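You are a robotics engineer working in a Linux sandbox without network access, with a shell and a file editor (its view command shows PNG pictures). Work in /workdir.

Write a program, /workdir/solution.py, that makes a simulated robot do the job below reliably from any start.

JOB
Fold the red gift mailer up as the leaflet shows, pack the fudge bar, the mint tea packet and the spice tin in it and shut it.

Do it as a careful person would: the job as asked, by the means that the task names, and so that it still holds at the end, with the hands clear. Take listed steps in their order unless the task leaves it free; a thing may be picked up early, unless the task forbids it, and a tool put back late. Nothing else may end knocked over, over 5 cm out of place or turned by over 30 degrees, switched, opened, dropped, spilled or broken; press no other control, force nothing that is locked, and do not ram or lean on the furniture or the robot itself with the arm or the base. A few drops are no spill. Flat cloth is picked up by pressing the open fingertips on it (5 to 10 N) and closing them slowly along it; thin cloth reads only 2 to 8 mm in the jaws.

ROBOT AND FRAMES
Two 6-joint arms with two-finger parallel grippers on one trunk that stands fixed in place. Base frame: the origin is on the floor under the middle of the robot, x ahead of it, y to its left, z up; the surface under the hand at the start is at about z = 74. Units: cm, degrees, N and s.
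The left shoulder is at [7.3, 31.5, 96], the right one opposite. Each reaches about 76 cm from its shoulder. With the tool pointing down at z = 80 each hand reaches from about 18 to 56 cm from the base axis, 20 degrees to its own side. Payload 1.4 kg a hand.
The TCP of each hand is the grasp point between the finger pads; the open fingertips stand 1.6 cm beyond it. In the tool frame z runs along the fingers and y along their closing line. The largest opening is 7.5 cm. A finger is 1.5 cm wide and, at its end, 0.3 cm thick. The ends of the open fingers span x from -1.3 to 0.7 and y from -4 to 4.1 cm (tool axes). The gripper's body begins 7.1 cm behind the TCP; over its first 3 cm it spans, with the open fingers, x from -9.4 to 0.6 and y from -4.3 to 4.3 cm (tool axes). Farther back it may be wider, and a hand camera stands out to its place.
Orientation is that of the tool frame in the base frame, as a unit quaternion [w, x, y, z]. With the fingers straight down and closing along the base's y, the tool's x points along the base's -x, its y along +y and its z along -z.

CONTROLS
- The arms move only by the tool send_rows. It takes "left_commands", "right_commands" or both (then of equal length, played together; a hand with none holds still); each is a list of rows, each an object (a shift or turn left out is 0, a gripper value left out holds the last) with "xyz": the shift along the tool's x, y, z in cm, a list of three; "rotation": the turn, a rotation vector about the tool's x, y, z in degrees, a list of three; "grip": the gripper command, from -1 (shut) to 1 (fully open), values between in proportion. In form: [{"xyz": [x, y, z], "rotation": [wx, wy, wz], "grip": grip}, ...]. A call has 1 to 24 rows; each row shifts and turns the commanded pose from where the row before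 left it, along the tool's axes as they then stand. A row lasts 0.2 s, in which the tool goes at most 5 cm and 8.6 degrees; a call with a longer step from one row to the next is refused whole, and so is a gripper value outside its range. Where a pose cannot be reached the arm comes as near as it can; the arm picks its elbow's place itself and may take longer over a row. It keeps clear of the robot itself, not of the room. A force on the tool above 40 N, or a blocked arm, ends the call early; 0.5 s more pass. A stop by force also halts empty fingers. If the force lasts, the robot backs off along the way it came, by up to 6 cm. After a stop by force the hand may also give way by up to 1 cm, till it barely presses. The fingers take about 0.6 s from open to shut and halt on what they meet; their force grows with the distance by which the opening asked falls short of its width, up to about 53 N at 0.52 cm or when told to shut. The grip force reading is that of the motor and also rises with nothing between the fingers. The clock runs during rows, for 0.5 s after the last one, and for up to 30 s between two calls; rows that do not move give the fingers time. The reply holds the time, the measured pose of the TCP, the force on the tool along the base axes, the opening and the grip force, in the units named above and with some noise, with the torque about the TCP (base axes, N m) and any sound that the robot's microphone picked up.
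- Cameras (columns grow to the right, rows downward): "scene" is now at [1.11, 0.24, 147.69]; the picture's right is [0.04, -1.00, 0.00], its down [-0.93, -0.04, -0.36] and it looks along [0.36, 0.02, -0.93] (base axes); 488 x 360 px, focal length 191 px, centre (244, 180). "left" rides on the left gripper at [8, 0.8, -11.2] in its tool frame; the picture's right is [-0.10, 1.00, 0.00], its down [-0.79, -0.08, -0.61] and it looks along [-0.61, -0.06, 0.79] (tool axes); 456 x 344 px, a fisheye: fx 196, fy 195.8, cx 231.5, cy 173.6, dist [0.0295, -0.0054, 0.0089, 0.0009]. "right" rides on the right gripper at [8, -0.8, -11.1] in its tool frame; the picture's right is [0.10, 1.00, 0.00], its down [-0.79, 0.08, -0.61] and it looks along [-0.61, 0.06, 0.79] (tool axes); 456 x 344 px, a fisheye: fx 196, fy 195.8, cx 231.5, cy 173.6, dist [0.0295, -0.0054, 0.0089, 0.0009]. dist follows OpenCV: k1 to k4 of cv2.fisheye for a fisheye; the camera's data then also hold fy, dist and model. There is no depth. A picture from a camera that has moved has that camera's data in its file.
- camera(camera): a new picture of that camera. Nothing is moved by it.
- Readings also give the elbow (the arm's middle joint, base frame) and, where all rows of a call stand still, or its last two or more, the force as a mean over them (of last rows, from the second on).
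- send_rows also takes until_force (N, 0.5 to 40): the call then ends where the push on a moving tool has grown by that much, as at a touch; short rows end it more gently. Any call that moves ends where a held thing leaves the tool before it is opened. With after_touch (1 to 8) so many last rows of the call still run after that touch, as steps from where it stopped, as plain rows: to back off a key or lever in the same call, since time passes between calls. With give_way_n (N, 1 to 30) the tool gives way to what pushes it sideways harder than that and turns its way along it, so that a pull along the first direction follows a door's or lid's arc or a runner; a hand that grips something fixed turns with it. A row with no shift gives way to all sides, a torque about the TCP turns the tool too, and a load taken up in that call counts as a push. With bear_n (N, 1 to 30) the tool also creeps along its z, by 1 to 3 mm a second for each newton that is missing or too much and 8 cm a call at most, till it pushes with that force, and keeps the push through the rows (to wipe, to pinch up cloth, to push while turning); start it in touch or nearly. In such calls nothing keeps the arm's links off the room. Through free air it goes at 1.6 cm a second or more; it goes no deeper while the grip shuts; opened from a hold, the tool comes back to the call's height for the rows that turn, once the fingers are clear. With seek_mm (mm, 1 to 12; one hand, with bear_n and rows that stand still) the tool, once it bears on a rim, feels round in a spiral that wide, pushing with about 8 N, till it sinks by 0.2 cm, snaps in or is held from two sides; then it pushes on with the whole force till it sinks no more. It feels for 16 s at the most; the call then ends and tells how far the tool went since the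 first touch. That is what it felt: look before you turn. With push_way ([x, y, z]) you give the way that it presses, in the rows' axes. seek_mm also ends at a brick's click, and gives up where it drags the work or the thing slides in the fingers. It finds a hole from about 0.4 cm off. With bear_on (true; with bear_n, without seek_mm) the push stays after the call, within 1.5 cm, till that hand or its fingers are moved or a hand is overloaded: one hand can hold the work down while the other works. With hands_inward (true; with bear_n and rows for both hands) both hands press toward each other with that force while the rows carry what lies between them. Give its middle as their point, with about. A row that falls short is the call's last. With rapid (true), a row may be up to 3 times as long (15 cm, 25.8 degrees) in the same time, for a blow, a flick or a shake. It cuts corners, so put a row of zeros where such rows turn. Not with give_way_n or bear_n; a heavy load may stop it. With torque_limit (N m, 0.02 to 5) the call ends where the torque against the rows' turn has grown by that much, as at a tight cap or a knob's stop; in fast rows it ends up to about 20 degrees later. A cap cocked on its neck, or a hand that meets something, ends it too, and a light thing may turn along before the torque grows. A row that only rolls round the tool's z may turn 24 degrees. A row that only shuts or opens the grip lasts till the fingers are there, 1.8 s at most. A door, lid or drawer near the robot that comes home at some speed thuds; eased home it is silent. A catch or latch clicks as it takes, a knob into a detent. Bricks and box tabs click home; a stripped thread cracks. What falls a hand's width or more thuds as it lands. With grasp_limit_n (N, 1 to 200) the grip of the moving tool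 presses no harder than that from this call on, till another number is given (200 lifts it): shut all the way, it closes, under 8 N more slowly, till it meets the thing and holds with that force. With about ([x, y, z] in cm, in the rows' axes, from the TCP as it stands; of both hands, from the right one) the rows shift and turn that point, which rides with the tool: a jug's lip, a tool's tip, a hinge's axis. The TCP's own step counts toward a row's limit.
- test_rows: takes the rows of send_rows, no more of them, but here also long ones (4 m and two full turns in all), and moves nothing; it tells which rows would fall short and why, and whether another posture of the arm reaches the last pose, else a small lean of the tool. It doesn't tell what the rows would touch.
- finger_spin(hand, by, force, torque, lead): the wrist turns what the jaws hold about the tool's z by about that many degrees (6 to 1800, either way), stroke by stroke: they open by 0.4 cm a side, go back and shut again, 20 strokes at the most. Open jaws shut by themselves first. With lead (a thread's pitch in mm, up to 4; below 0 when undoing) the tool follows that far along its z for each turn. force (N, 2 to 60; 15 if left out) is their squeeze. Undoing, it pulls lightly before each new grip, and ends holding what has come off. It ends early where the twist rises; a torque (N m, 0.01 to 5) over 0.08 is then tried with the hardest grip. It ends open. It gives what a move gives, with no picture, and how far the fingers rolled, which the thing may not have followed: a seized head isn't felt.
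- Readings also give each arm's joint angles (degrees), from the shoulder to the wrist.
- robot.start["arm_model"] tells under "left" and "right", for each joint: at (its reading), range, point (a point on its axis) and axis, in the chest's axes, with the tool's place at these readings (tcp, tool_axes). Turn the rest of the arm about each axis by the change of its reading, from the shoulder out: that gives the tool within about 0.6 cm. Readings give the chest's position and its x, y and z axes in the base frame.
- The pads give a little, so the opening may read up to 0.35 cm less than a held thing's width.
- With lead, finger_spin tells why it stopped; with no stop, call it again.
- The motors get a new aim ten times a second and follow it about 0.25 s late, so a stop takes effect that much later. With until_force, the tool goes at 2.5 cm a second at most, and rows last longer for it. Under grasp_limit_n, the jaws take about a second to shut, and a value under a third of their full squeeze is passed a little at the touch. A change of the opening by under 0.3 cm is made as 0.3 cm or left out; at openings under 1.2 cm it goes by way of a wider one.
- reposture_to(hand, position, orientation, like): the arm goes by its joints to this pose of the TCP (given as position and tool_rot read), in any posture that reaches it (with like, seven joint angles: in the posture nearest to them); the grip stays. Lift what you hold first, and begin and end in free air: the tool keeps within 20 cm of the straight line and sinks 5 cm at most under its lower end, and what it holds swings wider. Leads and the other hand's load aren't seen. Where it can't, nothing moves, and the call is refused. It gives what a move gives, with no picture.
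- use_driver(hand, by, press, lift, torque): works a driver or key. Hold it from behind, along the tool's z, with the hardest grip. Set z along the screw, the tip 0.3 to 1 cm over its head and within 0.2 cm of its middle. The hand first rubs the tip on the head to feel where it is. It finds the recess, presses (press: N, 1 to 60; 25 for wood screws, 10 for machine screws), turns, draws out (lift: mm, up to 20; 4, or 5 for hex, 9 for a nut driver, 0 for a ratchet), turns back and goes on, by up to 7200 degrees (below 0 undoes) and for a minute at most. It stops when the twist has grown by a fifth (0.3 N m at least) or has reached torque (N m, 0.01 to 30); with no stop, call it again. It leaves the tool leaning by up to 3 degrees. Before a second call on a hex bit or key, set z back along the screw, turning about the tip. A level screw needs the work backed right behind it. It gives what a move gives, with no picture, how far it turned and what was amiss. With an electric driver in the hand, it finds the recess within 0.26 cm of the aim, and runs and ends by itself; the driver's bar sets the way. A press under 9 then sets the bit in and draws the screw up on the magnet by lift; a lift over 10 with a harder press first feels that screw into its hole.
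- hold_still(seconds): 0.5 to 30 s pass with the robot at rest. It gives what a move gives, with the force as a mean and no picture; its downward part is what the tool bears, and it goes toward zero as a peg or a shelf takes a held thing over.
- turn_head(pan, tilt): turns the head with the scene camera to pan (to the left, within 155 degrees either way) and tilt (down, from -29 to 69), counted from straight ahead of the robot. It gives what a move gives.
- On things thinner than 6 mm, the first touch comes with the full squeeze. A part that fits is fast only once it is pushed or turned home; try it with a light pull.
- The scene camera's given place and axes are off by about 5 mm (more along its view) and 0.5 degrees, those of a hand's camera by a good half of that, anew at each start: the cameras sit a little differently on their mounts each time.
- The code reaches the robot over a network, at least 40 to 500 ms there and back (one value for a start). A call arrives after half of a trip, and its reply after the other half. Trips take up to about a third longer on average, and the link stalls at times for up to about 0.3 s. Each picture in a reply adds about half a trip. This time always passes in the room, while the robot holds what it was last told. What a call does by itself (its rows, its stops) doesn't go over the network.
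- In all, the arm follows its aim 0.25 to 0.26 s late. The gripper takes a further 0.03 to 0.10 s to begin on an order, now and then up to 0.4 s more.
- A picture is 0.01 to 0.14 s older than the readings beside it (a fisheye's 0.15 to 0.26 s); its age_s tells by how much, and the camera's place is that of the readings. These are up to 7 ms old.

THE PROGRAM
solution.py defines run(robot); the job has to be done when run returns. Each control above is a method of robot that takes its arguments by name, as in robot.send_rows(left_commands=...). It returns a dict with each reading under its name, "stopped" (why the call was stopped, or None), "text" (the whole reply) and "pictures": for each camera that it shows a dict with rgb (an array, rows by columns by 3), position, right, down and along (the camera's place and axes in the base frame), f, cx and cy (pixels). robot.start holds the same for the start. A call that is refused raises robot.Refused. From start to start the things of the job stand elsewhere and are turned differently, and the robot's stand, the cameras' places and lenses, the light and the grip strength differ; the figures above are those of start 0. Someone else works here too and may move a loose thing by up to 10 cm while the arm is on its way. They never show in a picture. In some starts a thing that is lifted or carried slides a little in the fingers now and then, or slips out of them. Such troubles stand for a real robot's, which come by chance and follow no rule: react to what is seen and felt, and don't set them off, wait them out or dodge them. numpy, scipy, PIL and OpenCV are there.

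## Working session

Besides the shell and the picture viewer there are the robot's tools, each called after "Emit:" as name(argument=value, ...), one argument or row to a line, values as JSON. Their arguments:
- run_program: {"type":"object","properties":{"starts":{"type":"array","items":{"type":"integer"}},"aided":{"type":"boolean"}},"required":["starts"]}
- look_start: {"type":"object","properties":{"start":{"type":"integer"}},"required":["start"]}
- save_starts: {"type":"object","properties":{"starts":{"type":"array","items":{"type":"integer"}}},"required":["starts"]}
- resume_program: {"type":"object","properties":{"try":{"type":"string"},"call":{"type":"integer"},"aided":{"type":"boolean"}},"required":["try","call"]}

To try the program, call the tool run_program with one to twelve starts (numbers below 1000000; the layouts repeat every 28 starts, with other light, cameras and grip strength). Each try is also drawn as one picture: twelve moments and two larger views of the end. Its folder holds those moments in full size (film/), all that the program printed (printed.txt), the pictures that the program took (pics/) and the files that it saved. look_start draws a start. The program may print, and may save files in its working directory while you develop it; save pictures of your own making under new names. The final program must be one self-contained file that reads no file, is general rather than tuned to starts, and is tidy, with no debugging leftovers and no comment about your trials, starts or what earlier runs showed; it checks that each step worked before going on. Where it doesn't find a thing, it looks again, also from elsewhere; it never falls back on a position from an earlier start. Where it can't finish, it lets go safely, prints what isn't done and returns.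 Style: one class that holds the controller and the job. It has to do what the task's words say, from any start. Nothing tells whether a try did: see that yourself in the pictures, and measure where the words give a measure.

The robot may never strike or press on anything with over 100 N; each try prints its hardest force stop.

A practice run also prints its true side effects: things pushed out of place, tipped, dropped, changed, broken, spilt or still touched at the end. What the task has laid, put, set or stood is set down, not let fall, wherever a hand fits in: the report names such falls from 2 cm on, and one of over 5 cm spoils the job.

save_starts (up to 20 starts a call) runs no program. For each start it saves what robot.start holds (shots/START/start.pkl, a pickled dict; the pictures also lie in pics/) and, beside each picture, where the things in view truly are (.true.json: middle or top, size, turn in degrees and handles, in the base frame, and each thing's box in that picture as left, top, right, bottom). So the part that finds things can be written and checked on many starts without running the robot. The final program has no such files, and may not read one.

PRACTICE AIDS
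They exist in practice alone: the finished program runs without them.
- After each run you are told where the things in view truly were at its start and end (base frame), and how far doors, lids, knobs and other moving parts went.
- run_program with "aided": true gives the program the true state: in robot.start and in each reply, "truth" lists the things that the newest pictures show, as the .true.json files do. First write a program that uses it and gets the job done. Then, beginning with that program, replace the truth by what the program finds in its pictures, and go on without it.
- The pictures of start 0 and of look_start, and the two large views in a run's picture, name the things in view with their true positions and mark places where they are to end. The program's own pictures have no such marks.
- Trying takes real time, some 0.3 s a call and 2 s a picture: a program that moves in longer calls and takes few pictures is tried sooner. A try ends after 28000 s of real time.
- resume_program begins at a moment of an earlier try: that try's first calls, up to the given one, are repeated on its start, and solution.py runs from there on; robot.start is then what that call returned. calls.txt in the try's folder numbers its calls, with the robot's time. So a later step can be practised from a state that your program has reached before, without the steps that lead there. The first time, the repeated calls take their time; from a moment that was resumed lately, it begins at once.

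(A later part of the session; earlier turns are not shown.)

```bash
cd /workdir; cat src/40_fold.py
```

```text
    # ---------------------------------------------------------------- holding and lifting panels

    def hold(self, hand, x, y, rot, grip=-1, force=21.):
        """Pins the mailer to the table with the fingertips, no harder than the soft arm can bear."""
        self.travel(hand, dict(at=(x, y, self.headroom()), rot=rot), offset=NOSE, grip=grip)
        q = self.route(hand, [self.placed(hand, dict(at=(x, y, 0)))], NOSE)[-1][0]
        force = min(force, 11.8 / np.linalg.norm(self.compliance(hand, q, NOSE)[2]))
        self.work(hand, dict(at=(x, y, 2.3)), dict(at=(x, y, .3), pace=.5), dict(push=(0, 0, -force)), offset=NOSE)
        self.pinned[hand] = -force * UP, NOSE
        self.expect_tip(False)
        before = self.x[:2].copy()
        self.look(1.5)
        self.log(f'hold {force:.0f}', hand, NOSE)
        if np.linalg.norm(self.x[:2] - before) > 2.5:
            raise Trouble('the blank has moved')

    def headroom(self):
        """The height at which the fingers pass over the base, which the lid's weight may tip up."""
        return 14. if self.angle('front') > 45 else 9.

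    def unhold(self, hand):
        self.pinned.pop(hand, None)
        x, y, _ = self.local(hand, NOSE)
        self.work(hand, dict(at=(x, y, .5)), dict(at=(x, y, self.headroom())), offset=NOSE)

    def wait(self, seconds):
        self.note(self.robot.hold_still(seconds=seconds))

    def urge(self, hand, stop, offset, most, step=2.):
        """Pushes harder and harder, up to some force, while a stiff crease keeps the finger short of a stop."""
        way = unit(stop['push'])
        for force in np.arange(np.linalg.norm(stop['push']), most, step):
            if (stop['at'] - self.local(hand, offset)) @ way > .15:
                self.work(hand, dict(stop, push=force * way, rows=3), offset=offset)

    def review(self, name, rest):
        """Aims farther next time if a crease was bent, but sprang back to less than it should rest at."""
        short = rest - self.angle(name)
        self.beyond[name] += np.clip(short / .62, 0, 9) * (short < 35)

    def check(self, hand, offset, most):
        """Raises Trouble if card keeps a finger more than some cm from where it was sent."""
        offset = np.asarray(offset) * [1, SIDE[hand], 1]
        p, rot = self.chain(hand, self.goal[hand])[:2]
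        if np.linalg.norm(p + rot @ offset - self.point(hand, offset)) > most:
            raise Trouble(f'the {hand} hand is caught')

    def seat(self, hand, edge, outward, rot, offset, force):
        """Sets a fingertip on the table and presses it on a flat panel's edge, to lift that by friction."""
        start = edge + .9 * outward
        self.travel(hand, dict(at=start + [0, 0, 5], rot=rot), offset=offset, grip=1)
        self.work(hand, dict(at=start + [0, 0, 1.6]), dict(at=start, pace=.4), dict(push=(0, 0, -5), rows=2),
                  dict(at=edge, push=-3 * outward - 4 * UP, rows=3), dict(push=-force * outward - 6 * UP, rows=3),
                  dict(push=-force * outward, rows=2), offset=offset)
        self.log('seated', hand, offset)

    def hook_stop(self, edge, axes, side, moment, reach, depth, tilt):
        """Where a finger goes to bear on the far edge of a panel that turns about x: on its pad, or, steeper, its tip.

        side is 1 for a panel behind its crease and -1 for one in front, reach its length and tilt the pad's lean.
        """
        along = side * axes[:, 1]
        slope = np.degrees(np.arctan2(along[2], side * along[1])) % 360
        if 85 - tilt < slope < 300:
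            return dict(at=edge - depth * along, push=moment / (reach - depth) * axes[:, 2], pace=1.2)
        down, rise = np.array([0, -side * np.tan(np.radians(tilt)), -1]), np.radians(tilt + 5)
        force = moment / reach / np.sin(np.radians(slope) + rise) + np.interp(slope, (20, 55), (2.5, 0)) * (moment > 0)
        return dict(at=edge + down * np.clip(edge[2] - .1, 0, depth), pace=1,
                    push=min(force, 7) * np.array([0, -side * np.cos(rise), np.sin(rise)]))

    # ---------------------------------------------------------------- front and back walls

    def wing_stop(self, back, load=1., tip=0., moment=22., depth=2.):
        """The stop that holds the back wall at an angle by the root of a wing, with the base tipped forward."""
        edge, axes = bent('lid', (9.9, 22.85, 0), back=back, lid=self.angle('lid') + 9 * load)
        pivot, tipped = np.array([0, -5.65, 0]), about((1, 0, 0), tip)
        stop = self.hook_stop(pivot + tipped @ (edge - pivot), tipped @ axes, 1, moment * load, 17.4, depth, 5)
        return dict(stop, rot=about(UP, -np.interp(stop['at'][1], (10, 21), (0, 20))) @ aim(0, 40, 5))

    def hook_wing(self, hand):
        stop = self.wing_stop(self.angle('back'), 0)
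        behind = stop['at'] + [.8, 2, 0]
        self.travel(hand, dict(at=behind + [6, -1, 3], rot=stop['rot']), offset=FAR_PAD, grip=1)
        self.work(hand, dict(at=behind, pace=1.2), stop, dict(push=(0, np.interp(self.angle('back'), (10, 40), (-3, -1)), 0), rows=2),
                  offset=FAR_PAD)

    def leave_wing(self, hand, stops):
        """Lets the lid back along some stops, and draws the hand off to the side."""
        stops = [dict(stop, push=(0, 0, 0), pace=2) for stop in stops]
        last = stops[-1]['at']
        self.work(hand, *stops, dict(at=last + [1, 1.5, 0]), dict(at=last + [11, 1.5, 3]), offset=FAR_PAD)

    def crease_back(self, hand, force=6.):
        """Lifts the lid by friction on a wing's edge, so that its creases keep a bend."""
        self.hold(OTHER[hand], 0, -2.5, aim(0, 35))
        edge, outward = np.array([10.2, 22.66, 0]), heading(70.3)
        self.seat(hand, edge, outward, about(UP, -20) @ aim(0, 40, 5), FAR_PAD, force)
        stops = []
        for angle in (2, 5, 9, 14, 20, 26, 32, 38, 44):
            at, axes = bent('lid', edge, back=angle, lid=min(.4 * angle, 9))
            inward = min(force, 1.3 / np.tan(np.radians(max(angle - 6, 1))))
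            stops.append(dict(at=at, push=1.3 * bent('back', edge, back=1.1 * angle)[1][:, 2] - inward * unit(at * [0, 1, 1] + [6, -5.65, 0]),
                              pace=.7))
        self.work(hand, *stops, offset=FAR_PAD)
        self.log('lifted', hand, FAR_PAD)
        self.wait(3)
        at = self.local(hand, FAR_PAD)
        self.work(hand, dict(at=at + [0, 1, 0]), dict(at=at + [4, 2, 0]), dict(at=at + [12, 0, 2]), offset=FAR_PAD)
        self.expect(7, back=13, lid=0)
        self.look()
        self.unhold(OTHER[hand])

    def crease_front(self, hand):
        """Pins the front wall and lifts the rest of the blank by a wing, so that the front crease keeps a bend."""
        def lifted(angle, radius, pull):
            outward, onward = heading(angle)[[2, 0, 1]], heading(angle + 90)[[2, 0, 1]]
            return dict(at=[9.9, -5.65, 0] + radius * outward, push=pull * (outward + .5 * onward), pace=1)

        self.hold(OTHER[hand], 0, -7.8, aim(0, 25))
        back, shut = self.angle('back'), FAR_PAD * [1, .02, 1]
        self.hook_wing(hand)
        stops = [self.wing_stop(angle, 1, tip, 18, 3) for angle, tip in ((back + 2, 0), (20, 0), (30, 0), (42, 1), (52, 2), (62, 3))]
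        self.work(hand, *stops, dict(stops[-1], pad=shut), offset=FAR_PAD)
        self.set_grip(hand, -1, grasp_limit_n=30)
        self.log(f"wing held {self.reading[hand + '_gripper_width']}", hand, shut)
        self.work(hand, lifted(52, 22.8, 2), lifted(62, 23.6, 2.5), lifted(73, 24, 2.5), offset=shut)
        self.log('tipped', hand, shut)
        self.wait(4)
        self.work(hand, lifted(58, 23.6, 1), offset=shut)
        self.unhold(OTHER[hand])
        self.work(hand, dict(lifted(54, 23.6, 0), pad=FAR_PAD), offset=shut, grasp_limit_n=200)
        self.leave_wing(hand, [self.wing_stop(angle, 0, tip) for angle, tip in ((30, 22), (24, 12), (18, 5), (15, 0))])
        self.expect(8, front=20, back=22)
        self.look(2)

    def front_stop(self, angle, moment=22.):
        edge, axes = bent('front', (4, -12.95, 0), front=angle)
        tilt, depth = np.interp(angle, (25, 70), (3, 12)), np.clip(edge[2] - .4, .3, 1.7)
        return dict(self.hook_stop(edge, axes, -1, moment, 7.3, depth, tilt), rot=about(UP, tilt - 12) @ aim(0, 25, -tilt))

    def fold_front(self, hand):
        """Sweeps the front wall well past upright, since it springs back."""
        self.hold(OTHER[hand], 4, 3.6, aim(0, 35, 8))
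        start, target = self.angle('front'), 138 + self.beyond['front']
        if start < 8:
            return self.unhold(OTHER[hand])
        first = self.front_stop(start, 0)
        self.travel(hand, dict(first, at=(23, -6, 12)), dict(first, at=first['at'] + [0, -.3, 6]), offset=NEAR_PAD, grip=1)
        self.work(hand, dict(at=first['at'] + [0, -1.2, 2.5]), dict(at=first['at'] + [0, -1.2, 0], pace=1), dict(first, pace=.6),
                  dict(push=(0, 3, 0), rows=2),
                  *[self.front_stop(angle) for angle in np.linspace(start + 5, target, 14)], offset=NEAR_PAD)
        self.urge(hand, self.front_stop(target), NEAR_PAD, 9)
        self.log('over', hand, NEAR_PAD)
        self.wait(8)
        self.log('held', hand, NEAR_PAD)
        stops = [self.front_stop(angle, 0) for angle in np.linspace(target, 55, 6)]
        self.work(hand, *stops, dict(at=stops[-1]['at'] + [3, -1, 7]), dict(at=(20, -10, 14)), offset=NEAR_PAD)
        self.expect(8, front=78)
        self.look()
        self.review('front', 80)
        self.unhold(OTHER[hand])

    def sweep_wing(self, hand, target):
        start = self.angle('back')
        self.hook_wing(hand)
        self.work(hand, self.wing_stop(start + 3), *[self.wing_stop(angle) for angle in np.linspace(start + 14, target, 10)],
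                  offset=FAR_PAD)
        self.log('swept', hand, FAR_PAD)

    def raise_back(self, hand, target=72):
        """Sweeps the back wall up by a wing, as far as the lid keeps clear of a hand on the base."""
        self.hold(OTHER[hand], 4, -1.5, aim(0, 35))
        self.sweep_wing(hand, target)
        self.wait(3)
        self.leave_wing(hand, [self.wing_stop(angle, 0) for angle in np.linspace(target, .5 * target, 6)])
        self.expect(9, back=32)
        self.expect(4, lid=self.angle('lid'))
        self.look()
        self.unhold(OTHER[hand])

    def back_stop(self, angle, moment=24.):
        at, axes = bent('back', (7, 11.7, -.3), back=angle)
        return dict(at=at, push=moment / 6 * axes[:, 2], pace=1)

    def fold_back(self, hand):
        """Sweeps the back wall over by a wing, then slides down onto the wall itself and presses it nearly flat."""
        self.hold(OTHER[hand], 20.6, 0, aim(-90), grip=.2, force=26)
        self.hooked, target = hand, 155 + self.beyond['back']
        self.sweep_wing(hand, 130)
        at, axes = bent('lid', (7, 19, -.3), back=132, lid=self.angle('lid') + 9)
        self.work(hand, dict(self.wing_stop(130), pad=NOSE), dict(at=at, push=1.8 * axes[:, 2], pace=1), self.back_stop(134),
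                  offset=FAR_PAD)
        self.log('slid', hand, NOSE)
        self.work(hand, *[self.back_stop(angle) for angle in np.linspace(140, target, 4)], offset=NOSE)
        self.log('over', hand, NOSE)
        self.urge(hand, self.back_stop(target), NOSE, 22)
        self.log(f'urged {np.linalg.norm(self.force[hand]):.0f}', hand, NOSE)
        self.wait(8)
        stops = [dict(self.back_stop(angle, 0), rot=aim(0, 45, lean)) for angle, lean in ((145, 5), (130, 8), (115, 15))]
        self.work(hand, *stops, dict(self.back_stop(115), at=stops[-1]['at'] + [4, 0, 0], push=(0, 0, 0)), offset=NOSE)
        self.log('back', hand, NOSE)
        self.work(hand, dict(at=(17, 5, 7)), dict(at=(22, 3, 10), rot=aim(0, 40)), offset=NOSE)
        self.expect(8, back=92)
        self.expect(4, lid=0)
        self.expect(6, front=self.angle('front') + 5)
        for side in HANDS:
            self.expect(15, side, back_ear=-22)
        self.look(1)
        self.review('back', 92)
        self.unhold(OTHER[hand])

    # ---------------------------------------------------------------- ears and sides

    def take_front(self, hand, force=14.):
        """Holds the mailer by its front wall, upright and pressed on the table, and draws it to the best place."""
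        if self.front_holder == hand:
            return
        self.free_hands()
        rot = aim(0, 38, self.angle('front') - 87 if self.done else -3)
        self.travel(hand, dict(at=(18, -6, 14), rot=rot), grip=.2)
        self.look(1)
        y = bent('front', (0, -11.5, 0), front=self.angle('front'))[0][1]
        upright = y if self.done else -5.9
        self.work(hand, dict(at=(4, y, 9.5)), dict(at=(3.2, y, 4.2), pace=1.2), dict(at=(3.2, upright, 4.2), pace=.5))
        self.set_grip(hand, -1, grasp_limit_n=200)
        self.front_holder = hand
        if np.abs(self.x[:2] - BOX_PLACE).max() > 1 or abs(np.cos(self.x[5])) > .04:
            self.x[[0, 1, 5]] = *BOX_PLACE, -np.pi / 2
            self.work(hand, dict(at=(3.2, upright, 4.2), rot=rot, pace=.7))
        self.work(hand, dict(push=(0, 0, -force)))
        self.pinned[hand] = -force * UP, TIP
        self.expect(3, front=self.angle('front') if self.done else 87)
        self.look(1)
        self.log(f"front held {self.reading[hand + '_gripper_width']}", hand)

    def leave_front(self):
        hand, self.front_holder = self.front_holder, None
        self.pinned.pop(hand, None)
        x, y, z = self.local(hand)
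        self.work(hand, dict(at=(x, y, z)))
        self.set_grip(hand, .2)
        self.work(hand, dict(at=(x + 1, y - .5, 9.5)), dict(at=(18, y, 14)))
        if not self.done:
            self.expect(6, front=80)

    def free_hands(self):
        if self.front_holder:
            self.leave_front()
        self.park(*HANDS)

    def ear_stop(self, wall, angle, load=1.):
        """The finger bears low on the ear, where it bends the wall least."""
        side, height = -1 if wall == 'front' else 1, 1.3
        at, axes = bent(wall + '_ear', (13, side * (5.65 + height), -.6), **{wall: self.angle(wall), wall + '_ear': angle})
        yaw = np.interp(angle, (60, 150), (0, -25) if wall == 'back' else (0, -6))
        push = np.interp(angle, (80, 130), (2.4, 1.8)) * (axes[:, 2] + np.interp(angle, (50, 110), (.1, -.3)) * UP)
        return dict(at=at, rot=about(UP, yaw) @ aim(-90, 60), push=load * push, pace=1)

    def lean_back(self, hand):
        """Leans the back wall outward a little, so that its ears don't drag on the flat sides."""
        self.travel(hand, dict(at=(18, 0, 9), rot=about(UP, -50) @ aim(-90, 58)), grip=-1)
        self.work(hand, dict(at=(7, 1.5, 6)), dict(at=(7, 6.6, 5.3), pace=1), dict(at=(7, 2, 6)), dict(at=(20, 1, 9)))
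        self.expect(6, back=min(self.angle('back') - 8, 80))
        self.look()

    def fold_ear(self, hand, wall):
        """Pokes an ear round, well into the box, since it springs back."""
        self.take_front(OTHER[hand])
        if wall == 'back' and self.angle('back') > 84:
            self.lean_back(hand)
        name = f'{hand} {wall} ear'
        start, target = self.angle(name), 156 + min(self.beyond[name], 14)
        first = self.ear_stop(wall, start - 8, 0)
        first['at'] += [0, (-1 if wall == 'front' else 1) * (1.5 - 1.5 * np.sin(np.radians(min(start, 0)))), 0]
        self.travel(hand, dict(first, at=first['at'] + [7, 0, 3]), grip=-1)
        stops = [self.ear_stop(wall, angle) for angle in np.linspace(start, target - 12, 10)]
        self.work(hand, dict(first, pace=1.5), *stops[:6])
        if np.linalg.norm(stops[5]['at'] - self.local(hand)) > 2.2:
            self.work(hand, dict(at=self.local(hand) + [9, 0, 2]))
            self.expect(4, back=self.angle('back') + 8 * (wall == 'back'))
            return self.look()
        self.work(hand, *stops[6:])
        self.urge(hand, self.ear_stop(wall, target, .6), TIP, 4, .5)
        self.log('over', hand)
        self.wait(6)
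        self.log('held', hand)
        stops = [dict(self.ear_stop(wall, angle, 0), pace=2) for angle in np.linspace(target - 20, 75, 4)]
        self.work(hand, *stops, dict(at=stops[-1]['at'] + [9, 0, 3]))
        self.expect(6, hand, **{wall + '_ear': 93})
        if wall == 'back' and not self.done:
            self.expect(5, back=self.angle('back') - 3)
        self.look()
        self.review(name, 92)

    def crease_side(self, hand, target=57., force=7., y=-3.):
        """Lifts a side's far edge by friction, so that it stays high enough for a finger to get under."""
        def stop(angle, along, across):
            at, axes = bent('inner', (24.2, y, .1), top=.27 * angle, inner=.73 * angle)
            return dict(at=at, rot=aim(-90, 9, -angle / 4), push=across * axes[:, 2] - along * axes[:, 0], pace=.6)

        pad = np.array([.1, -3.75, 1.6])
        self.seat(hand, np.array([24.2, y, 0]), np.array([1, 0, 0]), aim(-90, 9), pad, force)
        self.work(hand, *[stop(angle, np.interp(angle, (20, 55), (force, 3)), 1.9) for angle in np.linspace(4, target, 9)], offset=pad)
        self.log('lifted', hand, pad)
        self.wait(3)
        self.work(hand, *[dict(stop(angle, 0, 0), pace=1.5) for angle in (.7 * target, .4 * target)], offset=pad)
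        self.work(hand, dict(at=self.local(hand, pad) + [8, 0, 1]), dict(at=(33, y, 8)), offset=pad)
        self.expect(10, hand, inner=20)
        self.expect(2, hand, top=0, outer=0)
        self.look()

    def open_wing(self, hand):
        """Pushes a wing backward, out of the way of the rising side."""
        def stop(angle):
            at, _ = bent('wing', (13, 19, .7), back=self.angle('back'), lid=min(self.angle('lid'), 0), wing=angle)
            return dict(at=at, rot=about(UP, -5) @ aim(-120, 68), pace=1)

        first = stop(max(self.angle(hand + ' wing'), 5) + 25)
        self.travel(hand, dict(first, at=first['at'] + [9, -1, 0]), grip=-1)
        self.work(hand, dict(first, pace=2), stop(0), dict(stop(-28), push=(0, 1, 0)))
        self.log('opened', hand)
        self.work(hand, stop(0), dict(at=first['at'] + [9, 0, 0]))
        self.expect(7, hand, wing=-8)
        self.expect(3, lid=self.angle('lid') - 2)
        self.look()

    def straighten_back(self, hand):
        """Pushes the back wall nearly upright again from under the wing; its crease's friction keeps it there."""
        behind = bent('back', (0, 9.1, -2.2), back=max(self.angle('back'), 65))[0][1]
        last = dict(at=np.array([7.6, 6.7 - np.radians(self.beyond['upright']) * 3.3, 3.3]), push=np.array([0, -1.5, 0]), pace=.7)
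        self.travel(hand, dict(at=(17, 1, 7), rot=about(UP, 2) @ aim(-90, 73)), grip=-1)
        self.work(hand, dict(at=(11.5, behind, 3.7), pace=1.5), dict(at=(7.6, behind, 3.3), pace=1.5), last)
        self.urge(hand, last, TIP, 4, 1)
        self.log('straight', hand)
        self.work(hand, dict(at=(7.6, 8, 3.3)), dict(at=(11.5, 8, 3.7)), dict(at=(20, -1, 8)))
        self.expect(5, back=87)
        self.look()
        self.beyond['upright'] += np.clip(87 - self.angle('back'), -4, 4)

    def roll_side(self, hand, y=-2.3):
        """Raises an outer wall, then rolls its inner wall over between the fingers and squeezes it home."""
        def under(outer, radius):
            at, axes = bent('outer', (9.33 + radius, y, -.2), outer=outer)
            return dict(at=at, push=14 / radius * axes[:, 2], pace=.9)

        def over(roll, top, radius, lean, width=0.):
            way, face = heading(90 + roll)[[0, 2, 1]], heading(roll)[[0, 2, 1]]
            at = np.array([9.33, y, 7.45]) + .68 * heading(90 + top)[[0, 2, 1]] + radius * way + CARD / 2 * face
            width = max(width, (9.55 - at[0]) / np.cos(np.radians(lean)))
            return dict(at=at, rot=aim(-90, lean, -21), pad=np.array([0, width / 2, 1.6]), pace=.7,
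                        push=-face * np.interp(roll, (10, 35), (2, 15 / (radius + .6))) * [roll < 90, 0, 1])

        self.travel(hand, dict(at=(29, y, 3), rot=aim(-90, 55, -20)), grip=-1)
        self.work(hand, dict(at=(25, y, .9)), dict(at=(19, y, 1.1), pace=1.5))
        self.log('under', hand)
        self.work(hand, *[under(*stage) for stage in ((25, 8), (38, 6.5), (50, 6), (62, 6), (75, 6), (87, 6.5))])
        self.log('up', hand)
        self.check(hand, TIP, 1)
        last = TIP
        for stage in ((8, 0, 1.5, 55, 3), (35, 20, 1.6, 50, 3.5), (55, 38, 1.6, 42, 3.5), (75, 55, 1.6, 32, 3.5),
                      (100, 75, 1.7, 20), (120, 85, 2.2, 12), (135, 88, 3.5, 8), (150, 88, 4.5, 3, 3.3)):
            stop = over(*stage)
            self.work(hand, stop, offset=last)
            last = stop['pad']
            self.log(f"{stage[0]} {self.reading[hand + '_gripper_width']}", hand, last)
            self.check(hand, last, 2)
        self.work(hand, dict(at=(8.2, -1.3, 1.1), rot=aim(-90, 0, -21), pace=.6))
        self.set_grip(hand, -1, grasp_limit_n=30)
        self.work(hand, dict(at=(8.6, -1.3, 1.1), rows=6))
        self.log(f"squeezed {self.reading[hand + '_gripper_width']}", hand)

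    def latch_side(self, hand, clicks):
        """Pinches a rolled side, which brings its tabs over their slots, and draws it down till they click."""
        grasp = dict(at=(8.8, -1.3, 3.6), rot=aim(-90, 0, -21))
        squeeze = 5
        for _ in range(3):
            self.set_grip(hand, -.45)
            self.work(hand, dict(grasp, pace=1.5))
            self.set_grip(hand, -1, grasp_limit_n=squeeze)
            self.wait(1)
            self.log(f"pinch {squeeze} {self.reading[hand + '_finger_force']}", hand)
            for force in (8, 14, 20, 24, 28, 32):
                if self.clicks < clicks + 2 and self.local(hand)[2] > 2:
                    self.work(hand, dict(grasp, push=-force * UP, rows=3))
            self.log(f"drawn {np.linalg.norm(self.force[hand]):.0f} {self.reading[hand + '_gripper_width']} {self.reading[hand + '_finger_force']}", hand)
            squeeze += 3 * (self.local(hand)[2] <= 2)
            self.work(hand, dict(at=self.local(hand), rows=2))
            if self.clicks > clicks:
                break
        x = self.local(hand)[0] + .1
        self.set_grip(hand, -.3, grasp_limit_n=200)
        self.work(hand, dict(at=(x, -1.3, 9.5)), dict(at=(x + 1, -1.5, 11)), dict(at=(22, -4, 13)))
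        if self.clicks > clicks:
            self.done.add(hand)
            self.expect(.5, hand, outer=89.7, top=80.5, inner=99, front_ear=89.5, back_ear=89.5)
            self.expect(1, front=89.5, back=89.5)
        else:
            self.expect(8, hand, outer=88, top=65, inner=112)
        self.look()
```

```bash
cd /workdir; cat src/60_shut.py src/70_job.py
```

```text
    # ---------------------------------------------------------------- wings, flap and lid

    def fold_wing(self, hand, target=172):
        """Sweeps a wing round, flat on the lid, since it springs back. The lid gives way forward, then backward."""
        def stop(angle, force=1.3):
            lid = rest + np.interp(angle, (0, 25, 90, 170), (2, 5, 3, -11)) * (force > 0)
            x = np.interp(angle, (0, 45, 100, 150), (12.3, 11.7, 11.7, 12.9))
            at, axes = bent('wing', (x, 19, -.6), back=self.angle('back'), lid=lid, wing=angle)
            return dict(at=at, rot=about(UP, np.interp(angle, (20, 140), (-5, -44))) @ aim(-120, 68), push=force * axes[:, 2], pace=1)

        self.take_front(OTHER[hand])
        start, rest = self.angle(hand + ' wing'), self.angle('lid')
        first = stop(start - 28, 0)
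        self.travel(hand, dict(first, at=first['at'] + [7, 0, 0]), grip=-1)
        self.work(hand, dict(first, pace=1.5), *[stop(angle) for angle in np.linspace(start, target, 12)])
        self.log('over', hand)
        self.wait(5)
        stops = [dict(stop(angle), push=(0, 0, 0), pace=2) for angle in np.linspace(target - 20, 75, 4)]
        self.work(hand, *stops, dict(at=stops[-1]['at'] + [12, -2, 2]))
        self.expect(15, hand, wing=98)
        self.expect(6, lid=min(rest, -22))
        self.look()

    def lid_point(self, lean, flap, reach, depth=CARD / 2):
        """A point on the flap (reach above 0) or on the lid, by its distance from their crease, and that panel's axes.

        lean is the lid's angle forward from upright.
        """
        back = self.angle('back')
        return bent('flap' if reach > 0 else 'lid', (3.5, 23.91 + reach, depth), back=back, lid=lean + 90 - back, flap=flap)

    def lid_lean(self):
        return self.angle('back') + self.angle('lid') - 90

    def bend_flap(self, hand, lean=-55., flap=125.):
        """Grips the tuck flap and turns it forward while the lid gives way backward."""
        def stop(lean, flap, reach=3., force=0.):
            normal = self.lid_point(lean, 0, -1)[1]
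            return dict(at=self.lid_point(lean, flap, reach)[0], rot=aim(0, 50, min(-lean - flap, -5)), pace=1,
                        push=-force * (normal[:, 2] + .5 * normal[:, 1]))

        self.take_front(OTHER[hand])
        start = self.lid_lean(), self.angle('flap')
        first = stop(*start)
        self.travel(hand, dict(first, at=first['at'] + [17, 0, 2]), grip=.3)
        self.work(hand, dict(first, at=first['at'] + [6, 0, 1.5], pace=2), first)
        self.set_grip(hand, -1, grasp_limit_n=30)
        self.log(f"flap held {self.reading[hand + '_gripper_width']}", hand)
        self.work(hand, *[stop(*angles, 3, min(i, 3)) for i, angles in enumerate(np.linspace(start, (lean, flap), 9))])
        self.log('bent', hand)
        self.wait(5)
        rest = .62 * (lean + 7), .62 * (flap - 7)
        self.work(hand, *[stop(*angles) for angles in np.linspace((lean, flap), rest, 4)[1:]])
        self.set_grip(hand, 0)
        self.work(hand, dict(at=stop(*rest, 5)['at'] + [15, 0, 0], pace=2))
        self.expect(10, lid=rest[0] + 3, flap=rest[1])
        self.look()

    def straddle(self, lean, flap, tilt, slack, reach, force=0.):
        """The front fingertip on the flap and the other finger behind the lid, with the tool tilted forward."""
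        rot = aim(0, 48, -tilt)
        front = self.lid_point(lean, flap, reach, 0)[0]
        crease = self.lid_point(lean, flap, 0, 0)[0]
        depth = max(0, (crease - front) @ heading(90 + tilt)[[2, 0, 1]])
        width = (front - crease) @ rot[:, 1] + depth * np.tan(np.radians(max(lean - tilt, 0))) + slack
        return dict(at=front, rot=rot, pad=np.array([.4, np.clip(width, .3, 7.5) / 2, 1.5]), push=-force * UP, pace=.7)

    def catch_flap(self, hand):
        """Presses the flap down with one finger, then closes the other on the lid: the two make a wedge in the jaws."""
        lean, flap = self.lid_lean(), self.angle('flap')
        first, low = self.straddle(lean, flap - 20, 0, 3, 5.5), max(.6 * lean, -15)
        self.travel(hand, dict(first, at=first['at'] + [13, 0, 1]), offset=first['pad'], grip=first['pad'][1] / 1.875 - 1)
        last = self.straddle(low + 2, 122, -5, 3, 4.4, 3.5)
        self.work(hand, dict(first, pace=1.5), self.straddle(.7 * lean, flap + 2, -3, 3, 5.2, 1),
                  self.straddle(low, 100, -4, 3, 4.9, 2.5), last, offset=first['pad'])
        self.check(hand, last['pad'], 1.5)
        self.work(hand, self.wedge(-3), offset=last['pad'])
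        self.log(f"w {self.reading[hand + '_gripper_width']}", hand, WEDGE)
        self.check(hand, WEDGE, 1.7)

    def wedge(self, lean):
        return dict(self.straddle(lean, 123, max(lean - 33, -8), 0, 3.9, 3.5), pad=WEDGE)

    def shut_lid(self, hand):
        """Leads the wedge down until the flap is behind the front wall, then presses the lid home."""
        for lean in (10, 20, 30, 40, 48, 56, 65):
            stop = self.wedge(lean)
            self.work(hand, stop, offset=WEDGE)
            self.log(f"w {self.reading[hand + '_gripper_width']}", hand, WEDGE)
            if abs(self.local(hand, WEDGE)[2] - stop['at'][2] - .4) > 1.4:
                raise Trouble('the lid does not follow')
        wide = np.array([.4, -3.5, 1.5])
        self.work(hand, dict(rot=aim(0, 48, -3), pad=wide, push=(0, 0, -2.5), rows=8), offset=WEDGE * [1, -1, 1])
        self.work(hand, *[dict(at=self.lid_point(lean, 100, -4.2, 0)[0], push=(0, 0, -2.5), pace=.6) for lean in (72, 81, 90)],
                  dict(push=(0, 0, -8), rows=6), offset=wide)
        self.log('pressed', hand, wide)
        self.work(hand, dict(at=self.local(hand, wide) + [0, 0, .5]), dict(at=(6, 0, 13), pace=1), dict(at=(20, 0, 14)), offset=wide)

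    # ---------------------------------------------------------------- the job

    def recover(self):
        """Lets go of everything, parks the hands and looks the mailer over."""
        for hand in sorted(HANDS, key=lambda hand: hand in self.pinned):
            self.pinned.pop(hand, None)
            try:
                x, y, z = self.local(hand)
                if z < 14:
                    self.work(hand, dict(at=(x, y, z)))
                    self.set_grip(hand, max(self.reading[hand + '_gripper_width'] / 3.75 - 1, -.3), grasp_limit_n=200)
                    self.work(hand, dict(at=(x + 5 * (10 < x < 30), y, max(z, 11))), dict(at=(max(x + 5, 20), y, 14)))
            except Trouble:
                self.settle(hand)
            self.park(hand)
        self.front_holder = None
        self.doubt(0, 7)

    def insist(self, what, done, step, *arguments, tries=4):
        """Repeats a step till it is seen to have worked."""
        for _ in range(tries):
            if not done():
                self.log(f'>> {what}')
                try:
                    step(*arguments)
                except Trouble as trouble:
                    self.log(f'TROUBLE {trouble}')
                    self.recover()
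                    if self.blank_place:
                        self.look(3)
        if not done():
            raise Trouble(what)

    def place_blank(self):
        """Brings the blank to where the hands reach all of it; once it is creased, roughly there will do.

        Gives the hand that is nearer to its wing.
        """
        slack = 1 if self.angle('back') < 5 else 3.5
        if not self.treats or self.misplaced(complex(*self.x[:2]), self.x[5], self.blank_place, slack) > 0:
            self.park(*HANDS)
            self.clear_table(self.blank_place)
            self.look(3)
            self.align(self.blank_place)
        return min(HANDS, key=lambda hand: self.homeward(hand, self.placed(hand, dict(at=(10, 23, 0)))['at']))

    def raise_front(self):
        hand = self.place_blank()
        (self.fold_front if self.angle('front') > 10 else self.crease_front if self.angle('back') > 5 else self.crease_back)(hand)

    def raise_rear(self):
        hand = self.place_blank()
        (self.fold_back if self.angle('back') > 22 else self.raise_back)(hand)

    def close_side(self, hand):
        self.take_front(OTHER[hand])
        clicks, rolled = self.clicks, self.angle(hand + ' top') + self.angle(hand + ' inner')
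        if rolled + self.angle(hand + ' outer') < 12:
            return self.crease_side(hand)
        standing = rolled > 160 and self.angle(hand + ' outer') > 80
        if self.done and not standing:
            self.open_wing(hand)
        for _ in range(2):
            if not self.done and self.angle('back') < 84.5:
                self.straighten_back(hand)
        if standing:
            self.travel(hand, dict(at=(22, -4, 13), rot=aim(-90, 0, -21)), dict(at=(9, -2, 11), rot=aim(-90, 0, -21)), grip=-.3)
        else:
            self.roll_side(hand)
        self.latch_side(hand, clicks)

    def close_lid(self, hand):
        self.take_front(OTHER[hand])
        self.catch_flap(hand)
        self.leave_front()
        self.park(OTHER[hand])
        self.shut_lid(hand)
        self.expect(4, lid=90, flap=90)
        self.look(1)

    def do_job(self):
        self.insist('the blank is not found', lambda: self.blank_place, self.calibrate)
        self.insist('the front wall is not up', lambda: self.angle('front') > 70, self.raise_front, tries=12)
        if not self.done:
            self.insist('the back wall is not up', lambda: self.angle('back') > 86, self.raise_rear, tries=6)
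        for hand in (OTHER[self.hooked], self.hooked):
            if hand in self.done:
                continue
            for wall in ('back', 'front'):
                self.insist(f'the {hand} {wall} ear is not in', lambda: self.angle(f'{hand} {wall} ear') > 82, self.fold_ear, hand, wall)
            self.insist(f'the {hand} side is not latched', lambda: hand in self.done, self.close_side, hand, tries=6)
        self.insist('the tuck flap is not bent', lambda: self.angle('flap') > 58, self.bend_flap, self.hooked)
        if self.treats:
            self.free_hands()
        for name in TREATS:
            self.insist(f'the {name} is not packed', lambda: name not in self.treats, self.pack, name, tries=6)
        for hand in HANDS:
            self.insist(f'the {hand} wing is not folded', lambda: self.angle(hand + ' wing') > 90, self.fold_wing, hand)
        self.insist('the lid is not shut', lambda: self.lid_lean() > 84, self.close_lid, 'right')
        self.free_hands()
```

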